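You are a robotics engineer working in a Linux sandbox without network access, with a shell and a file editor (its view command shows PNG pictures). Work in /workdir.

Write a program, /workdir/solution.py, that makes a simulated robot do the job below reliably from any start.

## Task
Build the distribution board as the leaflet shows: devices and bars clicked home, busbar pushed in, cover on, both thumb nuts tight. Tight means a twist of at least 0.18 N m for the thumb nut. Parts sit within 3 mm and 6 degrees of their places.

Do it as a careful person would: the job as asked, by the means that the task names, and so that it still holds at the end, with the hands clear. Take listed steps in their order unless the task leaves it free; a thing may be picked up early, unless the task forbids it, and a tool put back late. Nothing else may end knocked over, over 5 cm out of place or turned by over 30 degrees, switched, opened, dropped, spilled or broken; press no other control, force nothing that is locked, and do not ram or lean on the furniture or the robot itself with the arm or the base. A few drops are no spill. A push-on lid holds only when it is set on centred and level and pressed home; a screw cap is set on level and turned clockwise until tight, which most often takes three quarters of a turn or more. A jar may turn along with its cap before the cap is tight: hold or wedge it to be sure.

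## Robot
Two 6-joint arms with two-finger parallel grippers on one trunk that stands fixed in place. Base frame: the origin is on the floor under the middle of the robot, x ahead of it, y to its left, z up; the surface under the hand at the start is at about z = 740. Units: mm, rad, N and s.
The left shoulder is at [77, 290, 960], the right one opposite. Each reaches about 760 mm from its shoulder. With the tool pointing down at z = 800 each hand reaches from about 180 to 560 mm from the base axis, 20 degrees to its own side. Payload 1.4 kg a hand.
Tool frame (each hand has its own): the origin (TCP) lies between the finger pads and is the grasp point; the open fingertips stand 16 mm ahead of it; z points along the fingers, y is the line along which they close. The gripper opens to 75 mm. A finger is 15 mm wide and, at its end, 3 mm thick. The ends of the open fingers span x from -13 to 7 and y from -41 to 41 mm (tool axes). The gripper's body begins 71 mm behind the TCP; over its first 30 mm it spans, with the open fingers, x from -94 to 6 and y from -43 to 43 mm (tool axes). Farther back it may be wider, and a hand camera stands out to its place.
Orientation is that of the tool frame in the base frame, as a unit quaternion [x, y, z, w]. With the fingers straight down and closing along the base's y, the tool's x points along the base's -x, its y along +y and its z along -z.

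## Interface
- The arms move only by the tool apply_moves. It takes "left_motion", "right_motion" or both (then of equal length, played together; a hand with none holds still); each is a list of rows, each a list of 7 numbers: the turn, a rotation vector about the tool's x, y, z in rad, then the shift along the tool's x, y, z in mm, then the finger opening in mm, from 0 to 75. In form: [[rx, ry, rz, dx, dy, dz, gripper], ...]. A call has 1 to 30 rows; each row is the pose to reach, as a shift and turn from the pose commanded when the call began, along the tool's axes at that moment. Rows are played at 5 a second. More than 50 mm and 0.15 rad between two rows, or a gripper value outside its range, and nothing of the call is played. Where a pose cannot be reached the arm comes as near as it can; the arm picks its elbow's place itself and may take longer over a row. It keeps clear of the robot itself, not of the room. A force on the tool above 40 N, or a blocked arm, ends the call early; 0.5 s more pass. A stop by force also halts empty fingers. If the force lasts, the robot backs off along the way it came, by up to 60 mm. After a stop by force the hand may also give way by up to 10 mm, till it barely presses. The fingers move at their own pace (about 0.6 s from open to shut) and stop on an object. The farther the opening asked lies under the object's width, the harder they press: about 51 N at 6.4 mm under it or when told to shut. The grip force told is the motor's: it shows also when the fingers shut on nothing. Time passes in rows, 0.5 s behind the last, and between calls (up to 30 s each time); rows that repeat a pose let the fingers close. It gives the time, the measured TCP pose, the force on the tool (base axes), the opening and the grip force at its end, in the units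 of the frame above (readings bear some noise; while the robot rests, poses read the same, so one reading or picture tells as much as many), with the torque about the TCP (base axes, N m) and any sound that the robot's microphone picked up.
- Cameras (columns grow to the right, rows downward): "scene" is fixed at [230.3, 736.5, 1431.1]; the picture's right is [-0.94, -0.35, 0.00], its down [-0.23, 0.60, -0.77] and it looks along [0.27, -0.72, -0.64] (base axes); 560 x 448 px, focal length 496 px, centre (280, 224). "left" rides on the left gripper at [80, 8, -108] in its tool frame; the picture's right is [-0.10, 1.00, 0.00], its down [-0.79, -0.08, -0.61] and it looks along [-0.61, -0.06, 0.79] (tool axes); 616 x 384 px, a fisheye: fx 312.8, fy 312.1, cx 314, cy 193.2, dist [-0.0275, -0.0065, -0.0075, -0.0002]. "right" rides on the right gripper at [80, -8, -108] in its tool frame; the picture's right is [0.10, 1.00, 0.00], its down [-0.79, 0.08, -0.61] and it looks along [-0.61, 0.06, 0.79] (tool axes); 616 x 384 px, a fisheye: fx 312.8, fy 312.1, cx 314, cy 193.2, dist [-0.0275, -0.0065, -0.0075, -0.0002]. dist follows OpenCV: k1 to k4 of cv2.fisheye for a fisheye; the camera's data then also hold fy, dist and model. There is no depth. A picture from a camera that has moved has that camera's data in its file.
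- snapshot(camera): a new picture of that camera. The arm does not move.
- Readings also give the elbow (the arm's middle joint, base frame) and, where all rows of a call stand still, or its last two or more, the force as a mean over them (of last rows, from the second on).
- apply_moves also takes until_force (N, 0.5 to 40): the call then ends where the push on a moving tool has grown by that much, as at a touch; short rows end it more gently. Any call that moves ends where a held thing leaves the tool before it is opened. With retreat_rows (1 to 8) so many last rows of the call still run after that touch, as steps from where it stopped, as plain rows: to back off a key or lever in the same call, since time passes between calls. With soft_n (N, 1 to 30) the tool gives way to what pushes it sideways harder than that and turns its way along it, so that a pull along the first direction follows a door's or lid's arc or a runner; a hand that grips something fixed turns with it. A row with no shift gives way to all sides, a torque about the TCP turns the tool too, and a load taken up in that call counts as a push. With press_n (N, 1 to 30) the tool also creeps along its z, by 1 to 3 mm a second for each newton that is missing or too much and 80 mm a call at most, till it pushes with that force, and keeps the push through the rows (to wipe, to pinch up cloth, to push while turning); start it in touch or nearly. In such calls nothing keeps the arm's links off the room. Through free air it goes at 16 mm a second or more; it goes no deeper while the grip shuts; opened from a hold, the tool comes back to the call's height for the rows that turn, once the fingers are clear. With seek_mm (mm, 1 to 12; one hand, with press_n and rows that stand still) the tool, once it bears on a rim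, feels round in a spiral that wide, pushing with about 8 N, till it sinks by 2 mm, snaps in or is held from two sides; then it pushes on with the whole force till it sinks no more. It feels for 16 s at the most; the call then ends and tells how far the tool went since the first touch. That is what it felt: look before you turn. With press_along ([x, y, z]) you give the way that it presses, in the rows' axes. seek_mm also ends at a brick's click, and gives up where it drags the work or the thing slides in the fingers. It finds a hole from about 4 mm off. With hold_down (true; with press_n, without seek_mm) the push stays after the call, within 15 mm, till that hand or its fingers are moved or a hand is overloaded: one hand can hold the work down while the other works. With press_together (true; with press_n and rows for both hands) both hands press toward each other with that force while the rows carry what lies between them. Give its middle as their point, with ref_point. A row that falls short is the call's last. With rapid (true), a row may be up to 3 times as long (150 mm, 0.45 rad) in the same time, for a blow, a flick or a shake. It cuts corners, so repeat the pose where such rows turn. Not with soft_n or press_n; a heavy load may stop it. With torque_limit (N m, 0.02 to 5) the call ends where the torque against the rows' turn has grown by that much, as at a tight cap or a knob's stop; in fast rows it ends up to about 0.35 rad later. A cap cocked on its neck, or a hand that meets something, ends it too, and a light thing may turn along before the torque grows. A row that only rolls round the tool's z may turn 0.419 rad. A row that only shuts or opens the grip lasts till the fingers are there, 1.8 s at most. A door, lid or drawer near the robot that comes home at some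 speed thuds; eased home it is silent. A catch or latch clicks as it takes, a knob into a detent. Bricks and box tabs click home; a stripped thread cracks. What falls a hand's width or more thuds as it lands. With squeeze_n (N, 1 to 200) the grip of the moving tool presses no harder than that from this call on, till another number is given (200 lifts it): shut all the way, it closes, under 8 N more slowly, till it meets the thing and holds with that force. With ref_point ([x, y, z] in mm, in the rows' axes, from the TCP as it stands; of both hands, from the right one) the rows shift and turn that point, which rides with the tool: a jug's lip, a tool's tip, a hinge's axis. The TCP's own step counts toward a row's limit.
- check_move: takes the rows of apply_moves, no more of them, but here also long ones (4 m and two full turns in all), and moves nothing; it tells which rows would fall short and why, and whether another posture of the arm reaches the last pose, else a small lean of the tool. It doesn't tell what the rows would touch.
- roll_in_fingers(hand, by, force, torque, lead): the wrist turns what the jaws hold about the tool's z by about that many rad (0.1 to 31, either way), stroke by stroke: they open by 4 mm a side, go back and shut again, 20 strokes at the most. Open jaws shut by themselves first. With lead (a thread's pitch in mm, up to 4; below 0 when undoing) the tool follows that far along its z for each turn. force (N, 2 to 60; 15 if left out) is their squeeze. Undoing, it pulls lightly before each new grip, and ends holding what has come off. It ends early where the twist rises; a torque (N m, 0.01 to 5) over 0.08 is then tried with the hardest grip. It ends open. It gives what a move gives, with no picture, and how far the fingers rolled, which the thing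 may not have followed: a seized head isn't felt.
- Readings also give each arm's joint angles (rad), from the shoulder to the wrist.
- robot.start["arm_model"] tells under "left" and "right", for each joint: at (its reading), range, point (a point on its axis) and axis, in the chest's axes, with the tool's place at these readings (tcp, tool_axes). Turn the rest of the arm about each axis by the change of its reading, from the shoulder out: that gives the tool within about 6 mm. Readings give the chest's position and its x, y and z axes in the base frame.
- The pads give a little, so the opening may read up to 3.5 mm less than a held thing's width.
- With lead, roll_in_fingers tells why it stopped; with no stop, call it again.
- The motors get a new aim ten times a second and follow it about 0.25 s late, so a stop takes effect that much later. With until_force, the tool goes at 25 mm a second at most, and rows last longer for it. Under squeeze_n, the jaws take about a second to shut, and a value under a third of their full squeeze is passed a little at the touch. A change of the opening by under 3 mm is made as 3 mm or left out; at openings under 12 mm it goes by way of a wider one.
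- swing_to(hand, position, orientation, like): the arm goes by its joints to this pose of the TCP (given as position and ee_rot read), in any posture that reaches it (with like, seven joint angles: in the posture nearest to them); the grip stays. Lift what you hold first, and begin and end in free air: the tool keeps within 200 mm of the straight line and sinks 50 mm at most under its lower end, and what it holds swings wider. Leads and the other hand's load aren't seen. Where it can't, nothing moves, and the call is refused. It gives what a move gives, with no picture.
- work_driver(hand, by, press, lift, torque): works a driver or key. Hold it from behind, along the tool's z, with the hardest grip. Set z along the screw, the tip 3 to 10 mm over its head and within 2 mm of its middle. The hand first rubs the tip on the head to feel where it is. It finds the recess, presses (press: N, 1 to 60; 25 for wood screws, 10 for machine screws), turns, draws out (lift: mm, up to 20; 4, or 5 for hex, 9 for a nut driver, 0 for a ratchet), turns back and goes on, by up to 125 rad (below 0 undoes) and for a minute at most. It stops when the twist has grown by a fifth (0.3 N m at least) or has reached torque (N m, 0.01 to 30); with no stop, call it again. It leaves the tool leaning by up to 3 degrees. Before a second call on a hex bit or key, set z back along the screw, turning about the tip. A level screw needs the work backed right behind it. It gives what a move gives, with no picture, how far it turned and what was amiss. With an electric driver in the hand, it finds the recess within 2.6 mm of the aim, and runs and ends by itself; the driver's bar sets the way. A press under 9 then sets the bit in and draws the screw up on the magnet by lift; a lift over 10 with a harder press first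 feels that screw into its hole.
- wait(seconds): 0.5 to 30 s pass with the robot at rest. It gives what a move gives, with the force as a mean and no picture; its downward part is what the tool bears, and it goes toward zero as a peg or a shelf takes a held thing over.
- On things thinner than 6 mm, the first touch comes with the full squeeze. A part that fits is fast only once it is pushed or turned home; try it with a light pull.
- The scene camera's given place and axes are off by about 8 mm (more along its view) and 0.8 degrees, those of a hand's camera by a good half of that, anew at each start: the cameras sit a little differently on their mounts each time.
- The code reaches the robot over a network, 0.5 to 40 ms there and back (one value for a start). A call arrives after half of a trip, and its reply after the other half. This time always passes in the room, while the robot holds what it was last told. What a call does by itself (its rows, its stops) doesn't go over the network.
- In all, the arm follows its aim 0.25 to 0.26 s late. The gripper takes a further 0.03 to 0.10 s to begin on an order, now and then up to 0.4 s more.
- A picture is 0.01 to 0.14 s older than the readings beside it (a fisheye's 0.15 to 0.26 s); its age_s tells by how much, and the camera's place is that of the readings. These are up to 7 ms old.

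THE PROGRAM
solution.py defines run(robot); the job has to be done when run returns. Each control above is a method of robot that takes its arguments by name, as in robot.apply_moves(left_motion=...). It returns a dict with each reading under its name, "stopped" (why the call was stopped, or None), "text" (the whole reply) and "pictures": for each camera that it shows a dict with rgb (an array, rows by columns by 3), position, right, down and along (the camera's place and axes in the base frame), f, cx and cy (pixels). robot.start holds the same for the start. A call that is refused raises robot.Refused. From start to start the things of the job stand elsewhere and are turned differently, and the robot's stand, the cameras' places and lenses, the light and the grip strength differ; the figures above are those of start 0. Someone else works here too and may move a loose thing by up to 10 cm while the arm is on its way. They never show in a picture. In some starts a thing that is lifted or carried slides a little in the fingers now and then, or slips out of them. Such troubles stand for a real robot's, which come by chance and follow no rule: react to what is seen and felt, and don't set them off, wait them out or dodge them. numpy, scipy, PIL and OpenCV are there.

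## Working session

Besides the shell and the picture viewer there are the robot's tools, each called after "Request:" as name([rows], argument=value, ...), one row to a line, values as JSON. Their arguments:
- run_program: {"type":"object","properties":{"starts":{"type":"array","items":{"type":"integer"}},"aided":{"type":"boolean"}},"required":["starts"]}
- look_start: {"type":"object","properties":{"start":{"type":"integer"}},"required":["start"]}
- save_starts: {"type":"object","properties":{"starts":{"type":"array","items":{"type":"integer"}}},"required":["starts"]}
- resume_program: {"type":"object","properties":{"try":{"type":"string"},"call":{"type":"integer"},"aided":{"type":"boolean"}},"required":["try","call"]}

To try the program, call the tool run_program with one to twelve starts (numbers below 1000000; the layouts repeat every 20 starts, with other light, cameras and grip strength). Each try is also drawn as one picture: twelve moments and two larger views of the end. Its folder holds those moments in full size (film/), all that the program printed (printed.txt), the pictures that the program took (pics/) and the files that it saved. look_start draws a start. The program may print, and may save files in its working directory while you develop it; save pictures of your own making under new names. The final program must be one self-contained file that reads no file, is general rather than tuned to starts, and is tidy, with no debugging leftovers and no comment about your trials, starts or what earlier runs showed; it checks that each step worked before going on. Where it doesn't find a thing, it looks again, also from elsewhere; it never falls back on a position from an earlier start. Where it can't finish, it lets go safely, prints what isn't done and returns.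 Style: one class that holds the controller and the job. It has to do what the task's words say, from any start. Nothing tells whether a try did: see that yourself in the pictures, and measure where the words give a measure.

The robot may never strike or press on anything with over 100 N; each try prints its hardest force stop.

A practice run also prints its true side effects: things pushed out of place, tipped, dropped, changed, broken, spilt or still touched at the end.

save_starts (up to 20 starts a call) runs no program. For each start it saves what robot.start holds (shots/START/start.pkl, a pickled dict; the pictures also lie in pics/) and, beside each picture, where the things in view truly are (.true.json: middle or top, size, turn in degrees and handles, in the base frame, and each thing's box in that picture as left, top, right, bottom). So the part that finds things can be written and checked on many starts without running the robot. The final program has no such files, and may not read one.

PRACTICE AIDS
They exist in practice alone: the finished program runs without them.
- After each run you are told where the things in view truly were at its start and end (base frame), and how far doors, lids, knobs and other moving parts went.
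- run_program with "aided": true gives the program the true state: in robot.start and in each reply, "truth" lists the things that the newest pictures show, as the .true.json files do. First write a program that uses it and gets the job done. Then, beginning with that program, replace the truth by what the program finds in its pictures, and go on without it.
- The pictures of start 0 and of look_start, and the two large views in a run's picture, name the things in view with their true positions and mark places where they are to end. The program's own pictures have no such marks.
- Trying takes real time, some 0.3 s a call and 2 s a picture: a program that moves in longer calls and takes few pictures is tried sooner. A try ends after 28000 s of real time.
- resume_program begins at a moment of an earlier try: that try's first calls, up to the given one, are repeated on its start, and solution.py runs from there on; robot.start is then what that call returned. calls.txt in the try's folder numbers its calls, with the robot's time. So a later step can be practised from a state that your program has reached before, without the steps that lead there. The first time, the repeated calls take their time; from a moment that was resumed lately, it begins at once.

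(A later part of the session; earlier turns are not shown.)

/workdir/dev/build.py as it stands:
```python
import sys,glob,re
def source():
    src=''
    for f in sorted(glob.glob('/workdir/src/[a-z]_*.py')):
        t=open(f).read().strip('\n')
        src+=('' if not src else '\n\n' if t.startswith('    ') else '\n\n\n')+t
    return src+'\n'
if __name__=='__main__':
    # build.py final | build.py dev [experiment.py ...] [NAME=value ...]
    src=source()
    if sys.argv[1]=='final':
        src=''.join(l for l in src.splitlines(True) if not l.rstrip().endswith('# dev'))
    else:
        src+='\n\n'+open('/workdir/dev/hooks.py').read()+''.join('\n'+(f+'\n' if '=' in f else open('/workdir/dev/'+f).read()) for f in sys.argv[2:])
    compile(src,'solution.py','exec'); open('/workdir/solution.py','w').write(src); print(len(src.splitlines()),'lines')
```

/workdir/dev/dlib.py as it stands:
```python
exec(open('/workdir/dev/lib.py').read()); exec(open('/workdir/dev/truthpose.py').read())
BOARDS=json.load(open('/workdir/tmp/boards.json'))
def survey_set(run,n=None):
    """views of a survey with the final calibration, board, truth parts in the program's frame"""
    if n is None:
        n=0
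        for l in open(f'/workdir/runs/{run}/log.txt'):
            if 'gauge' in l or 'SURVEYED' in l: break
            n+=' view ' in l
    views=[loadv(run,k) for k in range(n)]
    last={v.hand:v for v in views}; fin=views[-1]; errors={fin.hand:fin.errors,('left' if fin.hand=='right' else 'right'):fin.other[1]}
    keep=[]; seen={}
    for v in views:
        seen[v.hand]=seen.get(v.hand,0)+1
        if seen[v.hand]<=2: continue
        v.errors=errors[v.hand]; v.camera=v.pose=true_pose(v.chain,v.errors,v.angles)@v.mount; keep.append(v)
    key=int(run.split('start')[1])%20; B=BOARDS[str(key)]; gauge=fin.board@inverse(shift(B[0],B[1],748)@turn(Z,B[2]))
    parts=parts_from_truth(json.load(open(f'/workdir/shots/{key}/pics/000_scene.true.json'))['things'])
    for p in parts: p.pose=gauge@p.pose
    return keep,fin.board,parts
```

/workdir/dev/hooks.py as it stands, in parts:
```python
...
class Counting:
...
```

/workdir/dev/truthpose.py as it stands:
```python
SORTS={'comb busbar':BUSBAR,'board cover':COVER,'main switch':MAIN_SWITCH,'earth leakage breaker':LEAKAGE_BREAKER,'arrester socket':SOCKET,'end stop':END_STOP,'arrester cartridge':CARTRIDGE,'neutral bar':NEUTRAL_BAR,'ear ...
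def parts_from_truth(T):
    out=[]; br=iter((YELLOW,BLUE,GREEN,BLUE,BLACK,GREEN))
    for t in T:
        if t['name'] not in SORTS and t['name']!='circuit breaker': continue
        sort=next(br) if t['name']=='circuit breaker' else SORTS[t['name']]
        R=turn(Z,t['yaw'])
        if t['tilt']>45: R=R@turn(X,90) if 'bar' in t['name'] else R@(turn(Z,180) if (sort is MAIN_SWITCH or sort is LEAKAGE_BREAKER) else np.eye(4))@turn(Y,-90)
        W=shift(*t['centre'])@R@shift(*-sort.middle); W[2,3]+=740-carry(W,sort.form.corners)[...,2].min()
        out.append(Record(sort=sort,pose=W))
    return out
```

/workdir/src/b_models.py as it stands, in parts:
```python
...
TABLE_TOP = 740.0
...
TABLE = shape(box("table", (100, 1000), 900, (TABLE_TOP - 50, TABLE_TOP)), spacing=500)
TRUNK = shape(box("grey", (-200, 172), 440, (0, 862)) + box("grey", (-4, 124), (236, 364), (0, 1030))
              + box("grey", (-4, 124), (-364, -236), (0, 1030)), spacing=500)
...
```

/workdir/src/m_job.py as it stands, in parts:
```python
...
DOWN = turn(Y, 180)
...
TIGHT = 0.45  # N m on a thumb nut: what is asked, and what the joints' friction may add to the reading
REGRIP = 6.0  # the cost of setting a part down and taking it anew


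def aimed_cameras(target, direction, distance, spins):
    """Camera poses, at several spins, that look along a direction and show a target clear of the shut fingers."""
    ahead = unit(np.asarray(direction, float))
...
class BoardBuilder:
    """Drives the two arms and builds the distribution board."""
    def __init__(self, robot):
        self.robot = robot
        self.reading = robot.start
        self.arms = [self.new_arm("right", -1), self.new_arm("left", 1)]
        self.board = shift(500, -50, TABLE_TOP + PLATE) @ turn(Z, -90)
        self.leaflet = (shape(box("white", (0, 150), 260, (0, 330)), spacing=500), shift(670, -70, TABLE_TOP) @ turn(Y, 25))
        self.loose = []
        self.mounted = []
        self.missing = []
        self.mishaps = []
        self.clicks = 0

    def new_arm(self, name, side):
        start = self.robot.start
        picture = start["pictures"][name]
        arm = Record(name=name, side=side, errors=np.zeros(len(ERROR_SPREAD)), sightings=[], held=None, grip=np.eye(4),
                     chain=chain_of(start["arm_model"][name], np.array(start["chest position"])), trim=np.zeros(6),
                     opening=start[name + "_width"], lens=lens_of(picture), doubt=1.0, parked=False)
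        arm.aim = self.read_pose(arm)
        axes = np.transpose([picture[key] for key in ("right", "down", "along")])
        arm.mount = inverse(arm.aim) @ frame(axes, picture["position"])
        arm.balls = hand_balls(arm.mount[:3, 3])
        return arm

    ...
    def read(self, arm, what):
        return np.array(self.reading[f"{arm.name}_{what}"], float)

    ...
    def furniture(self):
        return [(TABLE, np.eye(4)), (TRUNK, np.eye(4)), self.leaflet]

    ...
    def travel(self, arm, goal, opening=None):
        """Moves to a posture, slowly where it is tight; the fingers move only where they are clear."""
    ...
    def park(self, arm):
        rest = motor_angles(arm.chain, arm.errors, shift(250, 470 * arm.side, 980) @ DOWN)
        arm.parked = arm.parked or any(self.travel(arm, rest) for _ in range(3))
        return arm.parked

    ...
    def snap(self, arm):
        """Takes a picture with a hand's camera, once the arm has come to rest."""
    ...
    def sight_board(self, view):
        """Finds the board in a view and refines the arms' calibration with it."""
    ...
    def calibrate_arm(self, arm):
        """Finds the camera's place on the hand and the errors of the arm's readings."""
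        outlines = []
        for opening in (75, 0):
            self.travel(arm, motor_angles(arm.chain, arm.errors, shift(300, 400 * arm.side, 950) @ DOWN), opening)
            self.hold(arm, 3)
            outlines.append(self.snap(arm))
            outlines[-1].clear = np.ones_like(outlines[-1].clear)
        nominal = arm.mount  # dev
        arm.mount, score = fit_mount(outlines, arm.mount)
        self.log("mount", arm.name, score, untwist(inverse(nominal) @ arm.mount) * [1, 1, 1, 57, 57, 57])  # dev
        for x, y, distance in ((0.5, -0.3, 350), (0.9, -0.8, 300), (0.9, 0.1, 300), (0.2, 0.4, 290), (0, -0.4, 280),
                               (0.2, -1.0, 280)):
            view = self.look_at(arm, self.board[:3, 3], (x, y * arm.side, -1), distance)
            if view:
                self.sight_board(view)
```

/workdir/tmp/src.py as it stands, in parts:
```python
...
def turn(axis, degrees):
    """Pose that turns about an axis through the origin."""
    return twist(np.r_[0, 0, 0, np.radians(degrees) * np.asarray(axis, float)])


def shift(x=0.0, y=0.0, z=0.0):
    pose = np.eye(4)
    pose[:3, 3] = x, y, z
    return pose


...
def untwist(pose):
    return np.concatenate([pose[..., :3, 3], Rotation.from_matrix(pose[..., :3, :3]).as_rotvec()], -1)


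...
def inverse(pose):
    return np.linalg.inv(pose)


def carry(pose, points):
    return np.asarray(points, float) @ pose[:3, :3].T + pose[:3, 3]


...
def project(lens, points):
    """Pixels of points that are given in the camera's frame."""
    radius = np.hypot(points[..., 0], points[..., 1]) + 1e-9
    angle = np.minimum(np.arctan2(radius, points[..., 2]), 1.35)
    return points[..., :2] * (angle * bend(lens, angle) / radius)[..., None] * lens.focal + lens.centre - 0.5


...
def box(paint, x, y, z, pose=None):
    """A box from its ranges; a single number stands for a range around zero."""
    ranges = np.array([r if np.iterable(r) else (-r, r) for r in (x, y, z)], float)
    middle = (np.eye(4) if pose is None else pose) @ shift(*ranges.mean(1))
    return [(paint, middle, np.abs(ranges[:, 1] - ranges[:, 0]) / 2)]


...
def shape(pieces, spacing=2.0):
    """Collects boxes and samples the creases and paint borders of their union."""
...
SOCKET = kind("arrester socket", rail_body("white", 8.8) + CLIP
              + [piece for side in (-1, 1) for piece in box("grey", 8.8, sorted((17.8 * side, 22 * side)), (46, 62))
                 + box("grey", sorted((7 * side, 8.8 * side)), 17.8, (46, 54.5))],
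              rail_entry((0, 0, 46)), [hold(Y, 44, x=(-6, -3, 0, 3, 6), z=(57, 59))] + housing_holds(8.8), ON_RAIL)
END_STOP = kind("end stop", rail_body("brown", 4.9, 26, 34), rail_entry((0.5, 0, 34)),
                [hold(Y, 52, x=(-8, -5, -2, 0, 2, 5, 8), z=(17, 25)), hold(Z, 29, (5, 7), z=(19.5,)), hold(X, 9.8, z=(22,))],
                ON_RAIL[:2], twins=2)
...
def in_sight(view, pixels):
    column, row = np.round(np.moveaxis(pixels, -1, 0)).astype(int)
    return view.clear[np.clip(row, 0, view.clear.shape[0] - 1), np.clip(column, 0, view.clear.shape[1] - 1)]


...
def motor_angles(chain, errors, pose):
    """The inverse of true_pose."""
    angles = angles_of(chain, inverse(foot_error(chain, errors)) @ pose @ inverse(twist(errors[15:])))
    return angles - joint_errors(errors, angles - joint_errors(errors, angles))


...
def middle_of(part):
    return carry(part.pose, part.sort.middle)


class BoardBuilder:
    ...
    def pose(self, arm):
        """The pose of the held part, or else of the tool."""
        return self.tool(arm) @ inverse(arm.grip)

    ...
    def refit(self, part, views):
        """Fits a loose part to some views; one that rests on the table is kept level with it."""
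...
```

```bash
cd /workdir && python - <<'E'
import re
p='src/m_job.py'; s=open(p).read()
s=s.replace("""        self.loose = []
        self.mounted = []""","""        self.unknown = [(CLUTTER, np.eye(4))]
        self.loose = []
        self.mounted = []""")
s=s.replace("return [(TABLE, np.eye(4)), (TRUNK, np.eye(4)), self.leaflet]","return [(TABLE, np.eye(4)), (TRUNK, np.eye(4)), self.leaflet] + self.unknown")
s=s.replace('''        """Finds the camera's place on the hand and the errors of the arm's readings."""
        outlines = []''','''        """Finds the camera's place on the hand and the errors of the arm's readings; returns the views of the board."""
        outlines, views = [], []''')
s=s.replace("""            if view:
                self.sight_board(view)
""","""            if view:
                self.sight_board(view)
                views.append(view)
        return views
""")
open(p,'w').write(s)
p='src/b_models.py'; s=open(p).read()
s=s.replace('''TRUNK = shape(''','''CLUTTER = shape(box("table", (100, 1000), 900, (TABLE_TOP, TABLE_TOP + 80)), spacing=500)  # where parts not yet found may be
TRUNK = shape(''')
open(p,'w').write(s)
E
cat > src/n_find.py <<'E'
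    # ---- finding the parts

    def survey(self, arm):
        """Takes pictures of an arm's half of the table from all sides."""
        views = []
        for x, y, heading, lean in STATIONS:
            tool = shift(x, y * arm.side, TABLE_TOP + 200) @ turn(Z, heading * arm.side) @ turn(Y, lean) @ DOWN
            if self.travel(arm, motor_angles(arm.chain, arm.errors, tool), 0):
                views.append(self.snap(arm))
        return views
E
python - <<'E'
p='/workdir/src/m_job.py'; s=open(p).read()
s=s.replace("""REGRIP = 6.0  # the cost of setting a part down and taking it anew
""","""REGRIP = 6.0  # the cost of setting a part down and taking it anew
# Where the left hand takes pictures of the table: x, y, heading and lean. The right hand mirrors them.
STATIONS = [(280, 100, 0, 0), (280, 260, 0, 0), (520, 160, 90, 20), (560, 360, 120, 20), (260, 460, 15, 0),
            (400, 520, -60, 0), (440, 400, -90, 20), (520, 440, -90, 20), (560, 240, -120, 20)]
""")
open(p,'w').write(s)
E
cat > dev/e12.py <<'E'
def run(robot):
    b=BoardBuilder(Counting(robot))
    for arm in b.arms: b.park(arm)
    for arm in b.arms: b.calibrate_arm(arm); b.log('survey',len(b.survey(arm)))
    b.checkpoint('SURVEYED')
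    for arm in b.arms: b.park(arm)
E
python dev/build.py dev LIMIT=200 e12.py
```

```text
1689 lines
```

Request:
run_program(starts=[101,102,103,104], aided=true)

```text
start 101: the program crashed; ended at 0 s after 1 calls; force stops 0; side effects: none; picture: runs/029_start101/film.png
truly, at the start (base frame, mm): comb busbar middle [292.0, -39.0, 747.0], turned 146.0 degrees; board cover middle [523.0, -412.0, 751.0], turned -160.0 degrees; main switch middle [685.0, 322.0, 758.0], turned -112.0 degrees; earth leakage breaker middle [591.0, 214.0, 777.0], turned -97.0 degrees; circuit breaker middle [552.0, 361.0, 777.0], turned -67.0 degrees; circuit breaker middle [639.0, 74.0, 777.0], turned -110.0 degrees; circuit breaker middle [477.0, 216.0, 777.0], turned -115.0 degrees; circuit breaker middle [340.0, 339.0, 777.0], turned -77.0 degrees; circuit breaker middle [448.0, 305.0, 777.0], turned -68.0 degrees; circuit breaker middle [552.0, 282.0, 777.0], turned -91.0 degrees; arrester socket middle [331.0, 94.0, 749.0], turned 105.0 degrees; end stop middle [590.0, -231.0, 745.0], turned -13.0 degrees; arrester cartridge middle [259.0, -182.0, 747.0], turned 148.0 degrees; neutral bar middle [613.0, -71.0, 747.0], turned -101.0 degrees; earth bar middle [399.0, 212.0, 747.0], turned -84.0 degrees; thumb nut middle [331.0, -239.0, 746.0], turned -105.0 degrees
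truly, at the end (base frame, mm): comb busbar middle [292.0, -39.0, 747.0], turned 146.0 degrees; board cover middle [523.0, -412.0, 751.0], turned -160.0 degrees; main switch middle [685.0, 322.0, 758.0], turned -112.0 degrees; earth leakage breaker middle [591.0, 214.0, 777.0], turned -97.0 degrees; circuit breaker middle [552.0, 361.0, 777.0], turned -67.0 degrees; circuit breaker middle [639.0, 74.0, 777.0], turned -110.0 degrees; circuit breaker middle [477.0, 216.0, 777.0], turned -115.0 degrees; circuit breaker middle [340.0, 339.0, 777.0], turned -77.0 degrees; circuit breaker middle [448.0, 305.0, 777.0], turned -68.0 degrees; circuit breaker middle [552.0, 282.0, 777.0], turned -91.0 degrees; arrester socket middle [331.0, 94.0, 749.0], turned 105.0 degrees; end stop middle [590.0, -231.0, 745.0], turned -13.0 degrees; arrester cartridge middle [259.0, -182.0, 747.0], turned 148.0 degrees; neutral bar middle [613.0, -71.0, 747.0], turned -101.0 degrees; earth bar middle [399.0, 212.0, 747.0], turned -84.0 degrees; thumb nut middle [331.0, -239.0, 746.0], turned -105.0 degrees
Traceback (most recent call last):
  File "solution.py", line 1686, in run
    for arm in b.arms: b.park(arm)
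                       ~~~~~~^^^^^
  File "solution.py", line 1027, in park
    arm.parked = arm.parked or any(self.travel(arm, rest) for _ in range(3))
                               ~~~^^^^^^^^^^^^^^^^^^^^^^^^^^^^^^^^^^^^^^^^^^
  File "solution.py", line 1027, in <genexpr>
    arm.parked = arm.parked or any(self.travel(arm, rest) for _ in range(3))
                                   ~~~~~~~~~~~^^^^^^^^^^^
  File "solution.py", line 1001, in travel
    if not self.play(arm, path, np.where(np.arange(len(path)) > risen, opening, arm.opening)):
           ~~~~~~~~~^^^^^^^^^^^^^^^^^^^^^^^^^^^^^^^^^^^^^^^^^^^^^^^^^^^^^^^^^^^^^^^^^^^^^^^^^
  File "solution.py", line 889, in play
    self.note(self.robot.apply_moves(**{arm.name + "_motion": rows}, **options))
              ~~~~~~~~~~~~~~~~~~~~~~^^^^^^^^^^^^^^^^^^^^^^^^^^^^^^^^^^^^^^^^^^^
  File "solution.py", line 1647, in g
    def g(**kw): _N[0]+=1; return f(**kw)
                                  ~^^^^^^
Refused: 75.1 is not a number from 0 to 75

start 102: the program ran to its end; ended at 116 s after 107 calls; force stops 0; side effects: none; picture: runs/029_start102/film.png
truly, at the start (base frame, mm): comb busbar middle [640.0, -85.0, 747.0], turned -75.0 degrees; board cover middle [512.0, -382.0, 751.0], turned -176.0 degrees; main switch middle [432.0, 163.0, 758.0], turned 87.0 degrees; earth leakage breaker middle [655.0, 171.0, 758.0], turned -87.0 degrees; circuit breaker middle [454.0, 374.0, 777.0], turned -75.0 degrees; circuit breaker middle [561.0, 171.0, 777.0], turned -100.0 degrees; circuit breaker middle [476.0, 236.0, 777.0], turned -91.0 degrees; circuit breaker middle [408.0, 320.0, 777.0], turned -89.0 degrees; circuit breaker middle [448.0, 277.0, 777.0], turned -82.0 degrees; circuit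 breaker middle [542.0, 289.0, 777.0], turned -120.0 degrees; arrester socket middle [303.0, -28.0, 749.0], turned 45.0 degrees; end stop middle [390.0, -43.0, 745.0], turned 179.0 degrees; arrester cartridge middle [523.0, -269.0, 747.0], turned 41.0 degrees; neutral bar middle [705.0, -264.0, 747.0], turned -26.0 degrees; earth bar middle [226.0, 147.0, 747.0], turned -132.0 degrees; thumb nut middle [625.0, -195.0, 746.0], turned 43.0 degrees
truly, at the end (base frame, mm): comb busbar middle [640.0, -85.0, 747.0], turned -75.0 degrees; board cover middle [512.0, -382.0, 751.0], turned -176.0 degrees; main switch middle [432.0, 163.0, 758.0], turned 87.0 degrees; earth leakage breaker middle [655.0, 171.0, 758.0], turned -87.0 degrees; circuit breaker middle [454.0, 374.0, 777.0], turned -75.0 degrees; circuit breaker middle [561.0, 171.0, 777.0], turned -100.0 degrees; circuit breaker middle [476.0, 236.0, 777.0], turned -91.0 degrees; circuit breaker middle [408.0, 320.0, 777.0], turned -89.0 degrees; circuit breaker middle [448.0, 277.0, 777.0], turned -82.0 degrees; circuit breaker middle [542.0, 289.0, 777.0], turned -120.0 degrees; arrester socket middle [303.0, -28.0, 749.0], turned 45.0 degrees; end stop middle [390.0, -43.0, 745.0], turned 179.0 degrees; arrester cartridge middle [523.0, -269.0, 747.0], turned 41.0 degrees; neutral bar middle [705.0, -264.0, 747.0], turned -26.0 degrees; earth bar middle [226.0, 147.0, 747.0], turned -132.0 degrees; thumb nut middle [625.0, -195.0, 746.0], turned 43.0 degrees

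start 103: the program ran to its end; ended at 122 s after 107 calls; force stops 0; side effects: none; picture: runs/029_start103/film.png
truly, at the start (base frame, mm): comb busbar middle [643.0, -132.0, 747.0], turned -90.0 degrees; board cover middle [622.0, -460.0, 751.0], turned 173.0 degrees; main switch middle [341.0, 158.0, 758.0], turned -116.0 degrees; earth leakage breaker middle [460.0, 121.0, 758.0], turned 157.0 degrees; circuit breaker middle [553.0, 290.0, 777.0], turned -70.0 degrees; circuit breaker middle [638.0, 31.0, 777.0], turned -95.0 degrees; circuit breaker middle [487.0, 188.0, 777.0], turned -85.0 degrees; circuit breaker middle [420.0, 325.0, 777.0], turned -81.0 degrees; circuit breaker middle [408.0, 251.0, 777.0], turned -117.0 degrees; circuit breaker middle [596.0, 200.0, 777.0], turned -94.0 degrees; arrester socket middle [310.0, -96.0, 749.0], turned 161.0 degrees; end stop middle [598.0, -286.0, 745.0], turned -133.0 degrees; arrester cartridge middle [339.0, -305.0, 747.0], turned 86.0 degrees; neutral bar middle [488.0, -293.0, 747.0], turned -174.0 degrees; earth bar middle [643.0, 133.0, 747.0], turned 147.0 degrees; thumb nut middle [359.0, -226.0, 746.0], turned -79.0 degrees
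truly, at the end (base frame, mm): comb busbar middle [643.0, -132.0, 747.0], turned -90.0 degrees; board cover middle [622.0, -460.0, 751.0], turned 173.0 degrees; main switch middle [341.0, 158.0, 758.0], turned -116.0 degrees; earth leakage breaker middle [460.0, 121.0, 758.0], turned 157.0 degrees; circuit breaker middle [553.0, 290.0, 777.0], turned -70.0 degrees; circuit breaker middle [638.0, 31.0, 777.0], turned -95.0 degrees; circuit breaker middle [487.0, 188.0, 777.0], turned -85.0 degrees; circuit breaker middle [420.0, 325.0, 777.0], turned -81.0 degrees; circuit breaker middle [408.0, 251.0, 777.0], turned -117.0 degrees; circuit breaker middle [596.0, 200.0, 777.0], turned -94.0 degrees; arrester socket middle [310.0, -96.0, 749.0], turned 161.0 degrees; end stop middle [598.0, -286.0, 745.0], turned -133.0 degrees; arrester cartridge middle [339.0, -305.0, 747.0], turned 86.0 degrees; neutral bar middle [488.0, -293.0, 747.0], turned -174.0 degrees; earth bar middle [643.0, 133.0, 747.0], turned 147.0 degrees; thumb nut middle [359.0, -226.0, 746.0], turned -79.0 degrees

start 104: the program ran to its end; ended at 118 s after 107 calls; force stops 0; side effects: none; picture: runs/029_start104/film.png
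truly, at the start (base frame, mm): comb busbar middle [616.0, -75.0, 747.0], turned 90.0 degrees; board cover middle [474.0, -458.0, 751.0], turned 18.0 degrees; main switch middle [298.0, 58.0, 758.0], turned -174.0 degrees; earth leakage breaker middle [639.0, 382.0, 758.0], turned 172.0 degrees; circuit breaker middle [598.0, 172.0, 777.0], turned -89.0 degrees; circuit breaker middle [601.0, 120.0, 777.0], turned -71.0 degrees; circuit breaker middle [476.0, 187.0, 777.0], turned -100.0 degrees; circuit breaker middle [351.0, 262.0, 777.0], turned -82.0 degrees; circuit breaker middle [330.0, 217.0, 777.0], turned -89.0 degrees; circuit breaker middle [497.0, 124.0, 777.0], turned -124.0 degrees; arrester socket middle [261.0, -148.0, 749.0], turned -134.0 degrees; end stop middle [343.0, -139.0, 745.0], turned 11.0 degrees; arrester cartridge middle [520.0, -292.0, 747.0], turned 100.0 degrees; neutral bar middle [645.0, -289.0, 747.0], turned 164.0 degrees; earth bar middle [616.0, 225.0, 747.0], turned 171.0 degrees; thumb nut middle [560.0, -243.0, 746.0], turned 14.0 degrees
truly, at the end (base frame, mm): comb busbar middle [616.0, -75.0, 747.0], turned 90.0 degrees; board cover middle [474.0, -458.0, 751.0], turned 18.0 degrees; main switch middle [298.0, 58.0, 758.0], turned -174.0 degrees; earth leakage breaker middle [639.0, 382.0, 758.0], turned 172.0 degrees; circuit breaker middle [598.0, 172.0, 777.0], turned -89.0 degrees; circuit breaker middle [601.0, 120.0, 777.0], turned -71.0 degrees; circuit breaker middle [476.0, 187.0, 777.0], turned -100.0 degrees; circuit breaker middle [351.0, 262.0, 777.0], turned -82.0 degrees; circuit breaker middle [330.0, 217.0, 777.0], turned -89.0 degrees; circuit breaker middle [497.0, 124.0, 777.0], turned -124.0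 degrees; arrester socket middle [261.0, -148.0, 749.0], turned -134.0 degrees; end stop middle [343.0, -139.0, 745.0], turned 11.0 degrees; arrester cartridge middle [520.0, -292.0, 747.0], turned 100.0 degrees; neutral bar middle [645.0, -289.0, 747.0], turned 164.0 degrees; earth bar middle [616.0, 225.0, 747.0], turned 171.0 degrees; thumb nut middle [560.0, -243.0, 746.0], turned 14.0 degrees
```

```bash
cd /workdir && sed -i 's/opening=start\[name + "_width"\]/opening=min(start[name + "_width"], 75)/' src/m_job.py && grep -v "#" runs/029_start102/log.txt | cut -c1-150 && python dev/build.py dev LIMIT=200 e12.py
```

```text
8.8 mount right 0.84 [-0.56 -1.77 -1.25 -0.18  0.4   0.17]
11.8 board right 0 0.65 [499.61 -24.7  749.86]
14.4 board right 0 0.61 [498.45 -31.5  748.73]
16.9 board right 0 0.65 [495.06 -29.65 750.11]
23.1 board right 0 0.75 [489.24 -29.96 749.19]
26.3 board right 0 0.69 [493.05 -32.44 747.63]
28.9 board right 0 0.72 [491.77 -30.73 748.06]
55.8 survey 9
67.0 mount left 0.71 [ 1.73 -3.52  2.53  0.54 -0.27  0.28]
70.5 board left 0 0.64 [494.24 -45.24 750.77]
73.2 board left 0 0.64 [494.72 -30.83 749.88]
76.0 board left 0 0.62 [492.37 -27.44 748.74]
80.5 board left 0 0.73 [491.62 -28.76 748.74]
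86.3 board left 0 0.68 [491.17 -31.36 748.9 ]
112.3 survey 9
112.3 CHECKPOINT SURVEYED 106
1689 lines
```

Request:
run_program(starts=[101,105,106,108,109,112,114,116], aided=true)

```text
start 101: the program ran to its end; ended at 117 s after 107 calls; force stops 0; side effects: none; picture: runs/030_start101/film.png
truly, at the start (base frame, mm): comb busbar middle [292.0, -39.0, 747.0], turned 146.0 degrees; board cover middle [523.0, -412.0, 751.0], turned -160.0 degrees; main switch middle [685.0, 322.0, 758.0], turned -112.0 degrees; earth leakage breaker middle [591.0, 214.0, 777.0], turned -97.0 degrees; circuit breaker middle [552.0, 361.0, 777.0], turned -67.0 degrees; circuit breaker middle [639.0, 74.0, 777.0], turned -110.0 degrees; circuit breaker middle [477.0, 216.0, 777.0], turned -115.0 degrees; circuit breaker middle [340.0, 339.0, 777.0], turned -77.0 degrees; circuit breaker middle [448.0, 305.0, 777.0], turned -68.0 degrees; circuit breaker middle [552.0, 282.0, 777.0], turned -91.0 degrees; arrester socket middle [331.0, 94.0, 749.0], turned 105.0 degrees; end stop middle [590.0, -231.0, 745.0], turned -13.0 degrees; arrester cartridge middle [259.0, -182.0, 747.0], turned 148.0 degrees; neutral bar middle [613.0, -71.0, 747.0], turned -101.0 degrees; earth bar middle [399.0, 212.0, 747.0], turned -84.0 degrees; thumb nut middle [331.0, -239.0, 746.0], turned -105.0 degrees
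truly, at the end (base frame, mm): comb busbar middle [292.0, -39.0, 747.0], turned 146.0 degrees; board cover middle [523.0, -412.0, 751.0], turned -160.0 degrees; main switch middle [685.0, 322.0, 758.0], turned -112.0 degrees; earth leakage breaker middle [591.0, 214.0, 777.0], turned -97.0 degrees; circuit breaker middle [552.0, 361.0, 777.0], turned -67.0 degrees; circuit breaker middle [639.0, 74.0, 777.0], turned -110.0 degrees; circuit breaker middle [477.0, 216.0, 777.0], turned -115.0 degrees; circuit breaker middle [340.0, 339.0, 777.0], turned -77.0 degrees; circuit breaker middle [448.0, 305.0, 777.0], turned -68.0 degrees; circuit breaker middle [552.0, 282.0, 777.0], turned -91.0 degrees; arrester socket middle [331.0, 94.0, 749.0], turned 105.0 degrees; end stop middle [590.0, -231.0, 745.0], turned -13.0 degrees; arrester cartridge middle [259.0, -182.0, 747.0], turned 148.0 degrees; neutral bar middle [613.0, -71.0, 747.0], turned -101.0 degrees; earth bar middle [399.0, 212.0, 747.0], turned -84.0 degrees; thumb nut middle [331.0, -239.0, 746.0], turned -105.0 degrees

start 105: the program ran to its end; ended at 120 s after 107 calls; force stops 0; side effects: none; picture: runs/030_start105/film.png
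truly, at the start (base frame, mm): comb busbar middle [330.0, -195.0, 747.0], turned -178.0 degrees; board cover middle [550.0, -487.0, 751.0], turned -169.0 degrees; main switch middle [263.0, 238.0, 758.0], turned -148.0 degrees; earth leakage breaker middle [334.0, 378.0, 758.0], turned 95.0 degrees; circuit breaker middle [541.0, 323.0, 777.0], turned -67.0 degrees; circuit breaker middle [496.0, 123.0, 777.0], turned -105.0 degrees; circuit breaker middle [376.0, 164.0, 777.0], turned -58.0 degrees; circuit breaker middle [518.0, 191.0, 777.0], turned -84.0 degrees; circuit breaker middle [437.0, 237.0, 777.0], turned -105.0 degrees; circuit breaker middle [621.0, 207.0, 777.0], turned -88.0 degrees; arrester socket middle [716.0, -308.0, 749.0], turned 174.0 degrees; end stop middle [313.0, -378.0, 745.0], turned -116.0 degrees; arrester cartridge middle [321.0, -85.0, 747.0], turned 64.0 degrees; neutral bar middle [633.0, 107.0, 747.0], turned 93.0 degrees; earth bar middle [627.0, 283.0, 747.0], turned 86.0 degrees; thumb nut middle [633.0, -180.0, 746.0], turned -66.0 degrees
truly, at the end (base frame, mm): comb busbar middle [330.0, -195.0, 747.0], turned -178.0 degrees; board cover middle [550.0, -487.0, 751.0], turned -169.0 degrees; main switch middle [263.0, 238.0, 758.0], turned -148.0 degrees; earth leakage breaker middle [334.0, 378.0, 758.0], turned 95.0 degrees; circuit breaker middle [541.0, 323.0, 777.0], turned -67.0 degrees; circuit breaker middle [496.0, 123.0, 777.0], turned -105.0 degrees; circuit breaker middle [376.0, 164.0, 777.0], turned -58.0 degrees; circuit breaker middle [518.0, 191.0, 777.0], turned -84.0 degrees; circuit breaker middle [437.0, 237.0, 777.0], turned -105.0 degrees; circuit breaker middle [621.0, 207.0, 777.0], turned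 -88.0 degrees; arrester socket middle [716.0, -308.0, 749.0], turned 174.0 degrees; end stop middle [313.0, -378.0, 745.0], turned -116.0 degrees; arrester cartridge middle [321.0, -85.0, 747.0], turned 64.0 degrees; neutral bar middle [633.0, 107.0, 747.0], turned 93.0 degrees; earth bar middle [627.0, 283.0, 747.0], turned 86.0 degrees; thumb nut middle [633.0, -180.0, 746.0], turned -66.0 degrees

start 106: the program ran to its end; ended at 117 s after 107 calls; force stops 0; side effects: none; picture: runs/030_start106/film.png
truly, at the start (base frame, mm): comb busbar middle [624.0, -80.0, 747.0], turned 86.0 degrees; board cover middle [632.0, -418.0, 751.0], turned -12.0 degrees; main switch middle [506.0, 442.0, 758.0], turned 59.0 degrees; earth leakage breaker middle [666.0, 278.0, 758.0], turned -36.0 degrees; circuit breaker middle [454.0, 365.0, 777.0], turned -92.0 degrees; circuit breaker middle [556.0, 160.0, 777.0], turned -114.0 degrees; circuit breaker middle [353.0, 220.0, 777.0], turned -68.0 degrees; circuit breaker middle [531.0, 325.0, 777.0], turned -83.0 degrees; circuit breaker middle [369.0, 269.0, 777.0], turned -94.0 degrees; circuit breaker middle [479.0, 266.0, 777.0], turned -102.0 degrees; arrester socket middle [319.0, 30.0, 749.0], turned 96.0 degrees; end stop middle [325.0, -217.0, 745.0], turned -167.0 degrees; arrester cartridge middle [353.0, -115.0, 747.0], turned -177.0 degrees; neutral bar middle [608.0, -245.0, 747.0], turned -1.0 degrees; earth bar middle [470.0, 190.0, 747.0], turned 48.0 degrees; thumb nut middle [686.0, -286.0, 746.0], turned -170.0 degrees
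truly, at the end (base frame, mm): comb busbar middle [624.0, -80.0, 747.0], turned 86.0 degrees; board cover middle [632.0, -418.0, 751.0], turned -12.0 degrees; main switch middle [506.0, 442.0, 758.0], turned 59.0 degrees; earth leakage breaker middle [666.0, 278.0, 758.0], turned -36.0 degrees; circuit breaker middle [454.0, 365.0, 777.0], turned -92.0 degrees; circuit breaker middle [556.0, 160.0, 777.0], turned -114.0 degrees; circuit breaker middle [353.0, 220.0, 777.0], turned -68.0 degrees; circuit breaker middle [531.0, 325.0, 777.0], turned -83.0 degrees; circuit breaker middle [369.0, 269.0, 777.0], turned -94.0 degrees; circuit breaker middle [479.0, 266.0, 777.0], turned -102.0 degrees; arrester socket middle [319.0, 30.0, 749.0], turned 96.0 degrees; end stop middle [325.0, -217.0, 745.0], turned -167.0 degrees; arrester cartridge middle [353.0, -115.0, 747.0], turned -177.0 degrees; neutral bar middle [608.0, -245.0, 747.0], turned -1.0 degrees; earth bar middle [470.0, 190.0, 747.0], turned 48.0 degrees; thumb nut middle [686.0, -286.0, 746.0], turned -170.0 degrees

start 108: the program ran to its end; ended at 118 s after 107 calls; force stops 0; side effects: none; picture: runs/030_start108/film.png
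truly, at the start (base frame, mm): comb busbar middle [626.0, -170.0, 747.0], turned -97.0 degrees; board cover middle [585.0, -380.0, 751.0], turned -4.0 degrees; main switch middle [432.0, 438.0, 758.0], turned 68.0 degrees; earth leakage breaker middle [250.0, 282.0, 758.0], turned -107.0 degrees; circuit breaker middle [572.0, 353.0, 777.0], turned -116.0 degrees; circuit breaker middle [538.0, 153.0, 777.0], turned -87.0 degrees; circuit breaker middle [431.0, 169.0, 777.0], turned -92.0 degrees; circuit breaker middle [468.0, 351.0, 777.0], turned -81.0 degrees; circuit breaker middle [452.0, 262.0, 777.0], turned -90.0 degrees; circuit breaker middle [529.0, 215.0, 777.0], turned -90.0 degrees; arrester socket middle [242.0, -88.0, 749.0], turned -113.0 degrees; end stop middle [330.0, 74.0, 745.0], turned -8.0 degrees; arrester cartridge middle [308.0, 1.0, 747.0], turned 136.0 degrees; neutral bar middle [470.0, -215.0, 747.0], turned 18.0 degrees; earth bar middle [621.0, -2.0, 747.0], turned -89.0 degrees; thumb nut middle [386.0, -254.0, 746.0], turned 36.0 degrees
truly, at the end (base frame, mm): comb busbar middle [626.0, -170.0, 747.0], turned -97.0 degrees; board cover middle [585.0, -380.0, 751.0], turned -4.0 degrees; main switch middle [432.0, 438.0, 758.0], turned 68.0 degrees; earth leakage breaker middle [250.0, 282.0, 758.0], turned -107.0 degrees; circuit breaker middle [572.0, 353.0, 777.0], turned -116.0 degrees; circuit breaker middle [538.0, 153.0, 777.0], turned -87.0 degrees; circuit breaker middle [431.0, 169.0, 777.0], turned -92.0 degrees; circuit breaker middle [468.0, 351.0, 777.0], turned -81.0 degrees; circuit breaker middle [452.0, 262.0, 777.0], turned -90.0 degrees; circuit breaker middle [529.0, 215.0, 777.0], turned -90.0 degrees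; arrester socket middle [242.0, -88.0, 749.0], turned -113.0 degrees; end stop middle [330.0, 74.0, 745.0], turned -8.0 degrees; arrester cartridge middle [308.0, 1.0, 747.0], turned 136.0 degrees; neutral bar middle [470.0, -215.0, 747.0], turned 18.0 degrees; earth bar middle [621.0, -2.0, 747.0], turned -89.0 degrees; thumb nut middle [386.0, -254.0, 746.0], turned 36.0 degrees

start 109: the program ran to its end; ended at 118 s after 108 calls; force stops 0; side effects: none; picture: runs/030_start109/film.png
truly, at the start (base frame, mm): comb busbar middle [625.0, -40.0, 747.0], turned 96.0 degrees; board cover middle [506.0, -412.0, 751.0], turned 8.0 degrees; main switch middle [361.0, 163.0, 777.0], turned -81.0 degrees; earth leakage breaker middle [575.0, 216.0, 777.0], turned -85.0 degrees; circuit breaker middle [568.0, 328.0, 777.0], turned -82.0 degrees; circuit breaker middle [568.0, 165.0, 777.0], turned -84.0 degrees; circuit breaker middle [407.0, 215.0, 777.0], turned -84.0 degrees; circuit breaker middle [451.0, 376.0, 777.0], turned -63.0 degrees; circuit breaker middle [384.0, 314.0, 777.0], turned -81.0 degrees; circuit breaker middle [532.0, 281.0, 777.0], turned -95.0 degrees; arrester socket middle [324.0, 37.0, 749.0], turned 24.0 degrees; end stop middle [554.0, -232.0, 745.0], turned -98.0 degrees; arrester cartridge middle [737.0, -283.0, 747.0], turned 35.0 degrees; neutral bar middle [511.0, -294.0, 747.0], turned -172.0 degrees; earth bar middle [652.0, 310.0, 747.0], turned 13.0 degrees; thumb nut middle [315.0, -131.0, 746.0], turned -113.0 degrees
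truly, at the end (base frame, mm): comb busbar middle [625.0, -40.0, 747.0], turned 96.0 degrees; board cover middle [506.0, -412.0, 751.0], turned 8.0 degrees; main switch middle [361.0, 163.0, 777.0], turned -81.0 degrees; earth leakage breaker middle [575.0, 216.0, 777.0], turned -85.0 degrees; circuit breaker middle [568.0, 328.0, 777.0], turned -82.0 degrees; circuit breaker middle [568.0, 165.0, 777.0], turned -84.0 degrees; circuit breaker middle [407.0, 215.0, 777.0], turned -84.0 degrees; circuit breaker middle [451.0, 376.0, 777.0], turned -63.0 degrees; circuit breaker middle [384.0, 314.0, 777.0], turned -81.0 degrees; circuit breaker middle [532.0, 281.0, 777.0], turned -95.0 degrees; arrester socket middle [324.0, 37.0, 749.0], turned 24.0 degrees; end stop middle [554.0, -232.0, 745.0], turned -98.0 degrees; neutral bar middle [511.0, -294.0, 747.0], turned -172.0 degrees; earth bar middle [652.0, 310.0, 747.0], turned 13.0 degrees; thumb nut middle [315.0, -131.0, 746.0], turned -113.0 degrees; thumb nut middle [331.0, -61.0, 746.0], turned -8.0 degrees

start 112: the program ran to its end; ended at 123 s after 107 calls; force stops 0; side effects: none; picture: runs/030_start112/film.png
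truly, at the start (base frame, mm): comb busbar middle [638.0, -38.0, 747.0], turned -99.0 degrees; board cover middle [619.0, -477.0, 751.0], turned -13.0 degrees; main switch middle [670.0, 149.0, 758.0], turned -36.0 degrees; earth leakage breaker middle [548.0, 127.0, 777.0], turned -85.0 degrees; circuit breaker middle [441.0, 268.0, 777.0], turned -82.0 degrees; circuit breaker middle [495.0, 73.0, 777.0], turned -96.0 degrees; circuit breaker middle [451.0, 127.0, 777.0], turned -97.0 degrees; circuit breaker middle [347.0, 188.0, 777.0], turned -92.0 degrees; circuit breaker middle [439.0, 186.0, 777.0], turned -60.0 degrees; circuit breaker middle [630.0, 63.0, 777.0], turned -76.0 degrees; arrester socket middle [366.0, -186.0, 749.0], turned 108.0 degrees; end stop middle [634.0, -284.0, 745.0], turned 118.0 degrees; arrester cartridge middle [363.0, -98.0, 747.0], turned 3.0 degrees; neutral bar middle [626.0, -196.0, 747.0], turned 59.0 degrees; earth bar middle [302.0, -46.0, 747.0], turned -173.0 degrees; thumb nut middle [568.0, -334.0, 746.0], turned 52.0 degrees
truly, at the end (base frame, mm): comb busbar middle [638.0, -38.0, 747.0], turned -99.0 degrees; board cover middle [619.0, -477.0, 751.0], turned -13.0 degrees; main switch middle [670.0, 149.0, 758.0], turned -36.0 degrees; earth leakage breaker middle [548.0, 127.0, 777.0], turned -85.0 degrees; circuit breaker middle [441.0, 268.0, 777.0], turned -82.0 degrees; circuit breaker middle [495.0, 73.0, 777.0], turned -96.0 degrees; circuit breaker middle [451.0, 127.0, 777.0], turned -97.0 degrees; circuit breaker middle [347.0, 188.0, 777.0], turned -92.0 degrees; circuit breaker middle [439.0, 186.0, 777.0], turned -60.0 degrees; circuit breaker middle [630.0, 63.0, 777.0], turned -76.0 degrees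; arrester socket middle [366.0, -186.0, 749.0], turned 108.0 degrees; end stop middle [634.0, -284.0, 745.0], turned 118.0 degrees; arrester cartridge middle [363.0, -98.0, 747.0], turned 3.0 degrees; neutral bar middle [626.0, -196.0, 747.0], turned 59.0 degrees; earth bar middle [302.0, -46.0, 747.0], turned -173.0 degrees; thumb nut middle [568.0, -334.0, 746.0], turned 52.0 degrees

start 114: the program ran to its end; ended at 121 s after 108 calls; force stops 0; side effects: none; picture: runs/030_start114/film.png
truly, at the start (base frame, mm): comb busbar middle [668.0, 24.0, 747.0], turned 93.0 degrees; board cover middle [456.0, -391.0, 751.0], turned 6.0 degrees; main switch middle [649.0, 227.0, 758.0], turned 17.0 degrees; earth leakage breaker middle [465.0, 508.0, 758.0], turned 62.0 degrees; circuit breaker middle [660.0, 337.0, 777.0], turned -89.0 degrees; circuit breaker middle [512.0, 229.0, 777.0], turned -68.0 degrees; circuit breaker middle [330.0, 249.0, 777.0], turned -106.0 degrees; circuit breaker middle [552.0, 401.0, 777.0], turned -124.0 degrees; circuit breaker middle [464.0, 308.0, 777.0], turned -86.0 degrees; circuit breaker middle [542.0, 347.0, 777.0], turned -89.0 degrees; arrester socket middle [304.0, -7.0, 749.0], turned -88.0 degrees; end stop middle [387.0, -84.0, 745.0], turned -177.0 degrees; arrester cartridge middle [460.0, -254.0, 747.0], turned 131.0 degrees; neutral bar middle [317.0, -156.0, 747.0], turned 29.0 degrees; earth bar middle [385.0, 76.0, 747.0], turned 85.0 degrees; thumb nut middle [276.0, -96.0, 746.0], turned -130.0 degrees
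truly, at the end (base frame, mm): comb busbar middle [668.0, 24.0, 747.0], turned 93.0 degrees; board cover middle [456.0, -391.0, 751.0], turned 6.0 degrees; main switch middle [649.0, 227.0, 758.0], turned 17.0 degrees; earth leakage breaker middle [465.0, 508.0, 758.0], turned 62.0 degrees; circuit breaker middle [660.0, 337.0, 777.0], turned -89.0 degrees; circuit breaker middle [512.0, 229.0, 777.0], turned -68.0 degrees; circuit breaker middle [330.0, 249.0, 777.0], turned -106.0 degrees; circuit breaker middle [552.0, 401.0, 777.0], turned -124.0 degrees; circuit breaker middle [464.0, 308.0, 777.0], turned -86.0 degrees; circuit breaker middle [542.0, 347.0, 777.0], turned -89.0 degrees; arrester socket middle [304.0, -7.0, 749.0], turned -88.0 degrees; end stop middle [387.0, -84.0, 745.0], turned -177.0 degrees; arrester cartridge middle [460.0, -254.0, 747.0], turned 131.0 degrees; neutral bar middle [317.0, -156.0, 747.0], turned 29.0 degrees; earth bar middle [385.0, 76.0, 747.0], turned 85.0 degrees; thumb nut middle [276.0, -96.0, 746.0], turned -130.0 degrees

start 116: the program ran to its end; ended at 122 s after 107 calls; force stops 0; side effects: none; picture: runs/030_start116/film.png
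truly, at the start (base frame, mm): comb busbar middle [639.0, -4.0, 747.0], turned 95.0 degrees; board cover middle [676.0, -373.0, 751.0], turned 179.0 degrees; main switch middle [482.0, 407.0, 758.0], turned 59.0 degrees; earth leakage breaker middle [739.0, 217.0, 758.0], turned -2.0 degrees; circuit breaker middle [652.0, 315.0, 777.0], turned -70.0 degrees; circuit breaker middle [608.0, 182.0, 777.0], turned -109.0 degrees; circuit breaker middle [540.0, 231.0, 777.0], turned -93.0 degrees; circuit breaker middle [391.0, 233.0, 777.0], turned -97.0 degrees; circuit breaker middle [388.0, 301.0, 777.0], turned -73.0 degrees; circuit breaker middle [508.0, 291.0, 777.0], turned -80.0 degrees; arrester socket middle [596.0, -229.0, 749.0], turned -5.0 degrees; end stop middle [219.0, -119.0, 745.0], turned 112.0 degrees; arrester cartridge middle [369.0, -55.0, 747.0], turned -174.0 degrees; neutral bar middle [349.0, -322.0, 747.0], turned 139.0 degrees; earth bar middle [377.0, 9.0, 747.0], turned 98.0 degrees; thumb nut middle [486.0, -352.0, 746.0], turned 120.0 degrees
truly, at the end (base frame, mm): comb busbar middle [639.0, -4.0, 747.0], turned 95.0 degrees; board cover middle [676.0, -373.0, 751.0], turned 179.0 degrees; main switch middle [482.0, 407.0, 758.0], turned 59.0 degrees; earth leakage breaker middle [739.0, 217.0, 758.0], turned -2.0 degrees; circuit breaker middle [652.0, 315.0, 777.0], turned -70.0 degrees; circuit breaker middle [608.0, 182.0, 777.0], turned -109.0 degrees; circuit breaker middle [540.0, 231.0, 777.0], turned -93.0 degrees; circuit breaker middle [391.0, 233.0, 777.0], turned -97.0 degrees; circuit breaker middle [388.0, 301.0, 777.0], turned -73.0 degrees; circuit breaker middle [508.0, 291.0, 777.0], turned -80.0 degrees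; arrester socket middle [596.0, -229.0, 749.0], turned -5.0 degrees; end stop middle [219.0, -119.0, 745.0], turned 112.0 degrees; arrester cartridge middle [369.0, -55.0, 747.0], turned -174.0 degrees; neutral bar middle [349.0, -322.0, 747.0], turned 139.0 degrees; earth bar middle [377.0, 9.0, 747.0], turned 98.0 degrees; thumb nut middle [486.0, -352.0, 746.0], turned 120.0 degrees
```

```bash
cd /workdir && cat >> dev/dlib.py <<'E'
SETS=['030_start101','029_start102','029_start103','029_start104','030_start105','030_start106','030_start108','030_start109','030_start112','030_start114','030_start116','016_start0','016_start10','016_start11','016_start13']
def near_views(views,P,k=6,far=480):
    c=[(np.linalg.norm(v.camera[:3,3]-P),v) for v in views if in_sight(v,project(v.lens,carry(inverse(v.camera),P)))]
    return [v for d,v in sorted(c,key=lambda e:e[0])[:k] if d<far]
E
cat > /tmp/m.py <<'E'
exec(open('/workdir/dev/dlib.py').read())
# refine the truth into the program's frame, resolving the unknown conventions by fit
out={}
for run in SETS:
    views,board,parts=survey_set(run)
    b=BoardBuilder.__new__(BoardBuilder); b.board=board; b.mounted=[]; b.loose=parts
    txt=[]
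    for p in parts:
        vs=near_views(views,middle_of(p),4)
        opts=[0]
        if p.sort is END_STOP or p.sort is SOCKET: opts=[0,180,-28,152]
        res=[]; P0=p.pose; m=middle_of(p)
        for a in opts:
            p.pose=shift(*m)@turn(Z,a)@shift(*-m)@P0; res.append(b.refit(p,vs))
        k=int(np.argmax([r.score for r in res])); p.pose=res[k].pose
        if len(opts)>1 or res[k].score<0.45: txt.append('%s %s d%.0f'%(p.sort.name[-6:],np.round([r.score for r in res],2),np.degrees(untwist(p.pose@inverse(P0))[5])))
    print(run,'|'.join(txt),flush=True); out[run]=[(p.sort.name,p.pose) for p in parts]
pickle.dump(out,open('/workdir/tmp/refined.pkl','wb'))
E
time python /tmp/m.py
```

```text
030_start101 socket [0.54 0.14 0.54 0.26] d-28|d stop [0.3  0.43 0.26 0.42] d-180
029_start102 reaker [0.44] d-0|reaker [0.43] d-0|socket [0.59 0.19 0.59 0.3 ] d-28|d stop [0.3  0.34 0.3  0.32] d-180
029_start103 cover [0.38] d-0|reaker [0.43] d-1|reaker [0.33] d3|reaker [0.45] d-1|reaker [0.42] d-0|socket [0.58 0.17 0.58 0.29] d-28|d stop [0.23 0.35 0.23 0.36] d179|al bar [0.44] d-2|th bar [0.43] d0
029_start104 reaker [0.44] d-3|socket [0.56 0.18 0.56 0.3 ] d-29|d stop [0.39 0.42 0.39 0.41] d180|al bar [0.35] d-1
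030_start105 busbar [0.41] d-0|cover [0.34] d0|reaker [0.44] d-0|socket [0.3  0.19 0.3  0.21] d-28|d stop [0.29 0.29 0.26 0.28] d-179
030_start106 cover [0.38] d-1|switch [0.42] d-3|reaker [0.39] d-3|reaker [0.35] d-1|reaker [0.43] d-1|reaker [0.42] d-0|socket [0.5  0.14 0.5  0.29] d-30|d stop [0.31 0.39 0.3  0.39] d179
030_start108 cover [0.42] d1|reaker [0.44] d0|reaker [0.43] d1|socket [0.48 0.14 0.48 0.23] d-27|d stop [0.33 0.48 0.32 0.48] d-180
030_start109 cover [0.44] d1|reaker [0.44] d1|socket [0.55 0.2  0.54 0.24] d-27|d stop [0.25 0.34 0.25 0.33] d-178
030_start112 cover [0.39] d0|reaker [0.41] d1|socket [0.54 0.16 0.54 0.21] d-27|d stop [0.25 0.35 0.26 0.34] d-179|th bar [0.43] d0|mb nut [0.37] d-1
030_start114 reaker [0.42] d1|reaker [0.39] d-0|socket [0.55 0.18 0.55 0.28] d-29|d stop [0.41 0.49 0.4  0.48] d-180
030_start116 cover [0.43] d0|reaker [0.44] d0|socket [0.58 0.21 0.58 0.31] d-29|d stop [0.35 0.49 0.35 0.49] d179|mb nut [0.44] d-1
016_start0 reaker [0.4] d0|reaker [0.35] d-0|reaker [0.38] d-1|socket [0.66 0.16 0.66 0.35] d-28|d stop [0.4  0.54 0.4  0.54] d179|th bar [0.35] d-3
016_start10 cover [0.38] d0|reaker [0.38] d1|socket [0.5  0.15 0.5  0.23] d-28|d stop [0.34 0.51 0.32 0.5 ] d-180
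016_start11 switch [0.39] d-2|reaker [0.39] d-1|reaker [0.37] d0|reaker [0.37] d0|reaker [0.36] d0|reaker [0.38] d0|reaker [0.31] d2|reaker [0.25] d1|socket [0.57 0.13 0.57 0.3 ] d-28|d stop [0.27 0.36 0.26 0.36] d-179|th bar [0.43] d-0
016_start13 reaker [0.43] d-2|socket [0.65 0.13 0.65 0.28] d-29|d stop [0.37 0.47 0.36 0.47] d180|th bar [0.45] d-0
real	2m50.984s
user	2m50.537s
sys	0m0.244s
```

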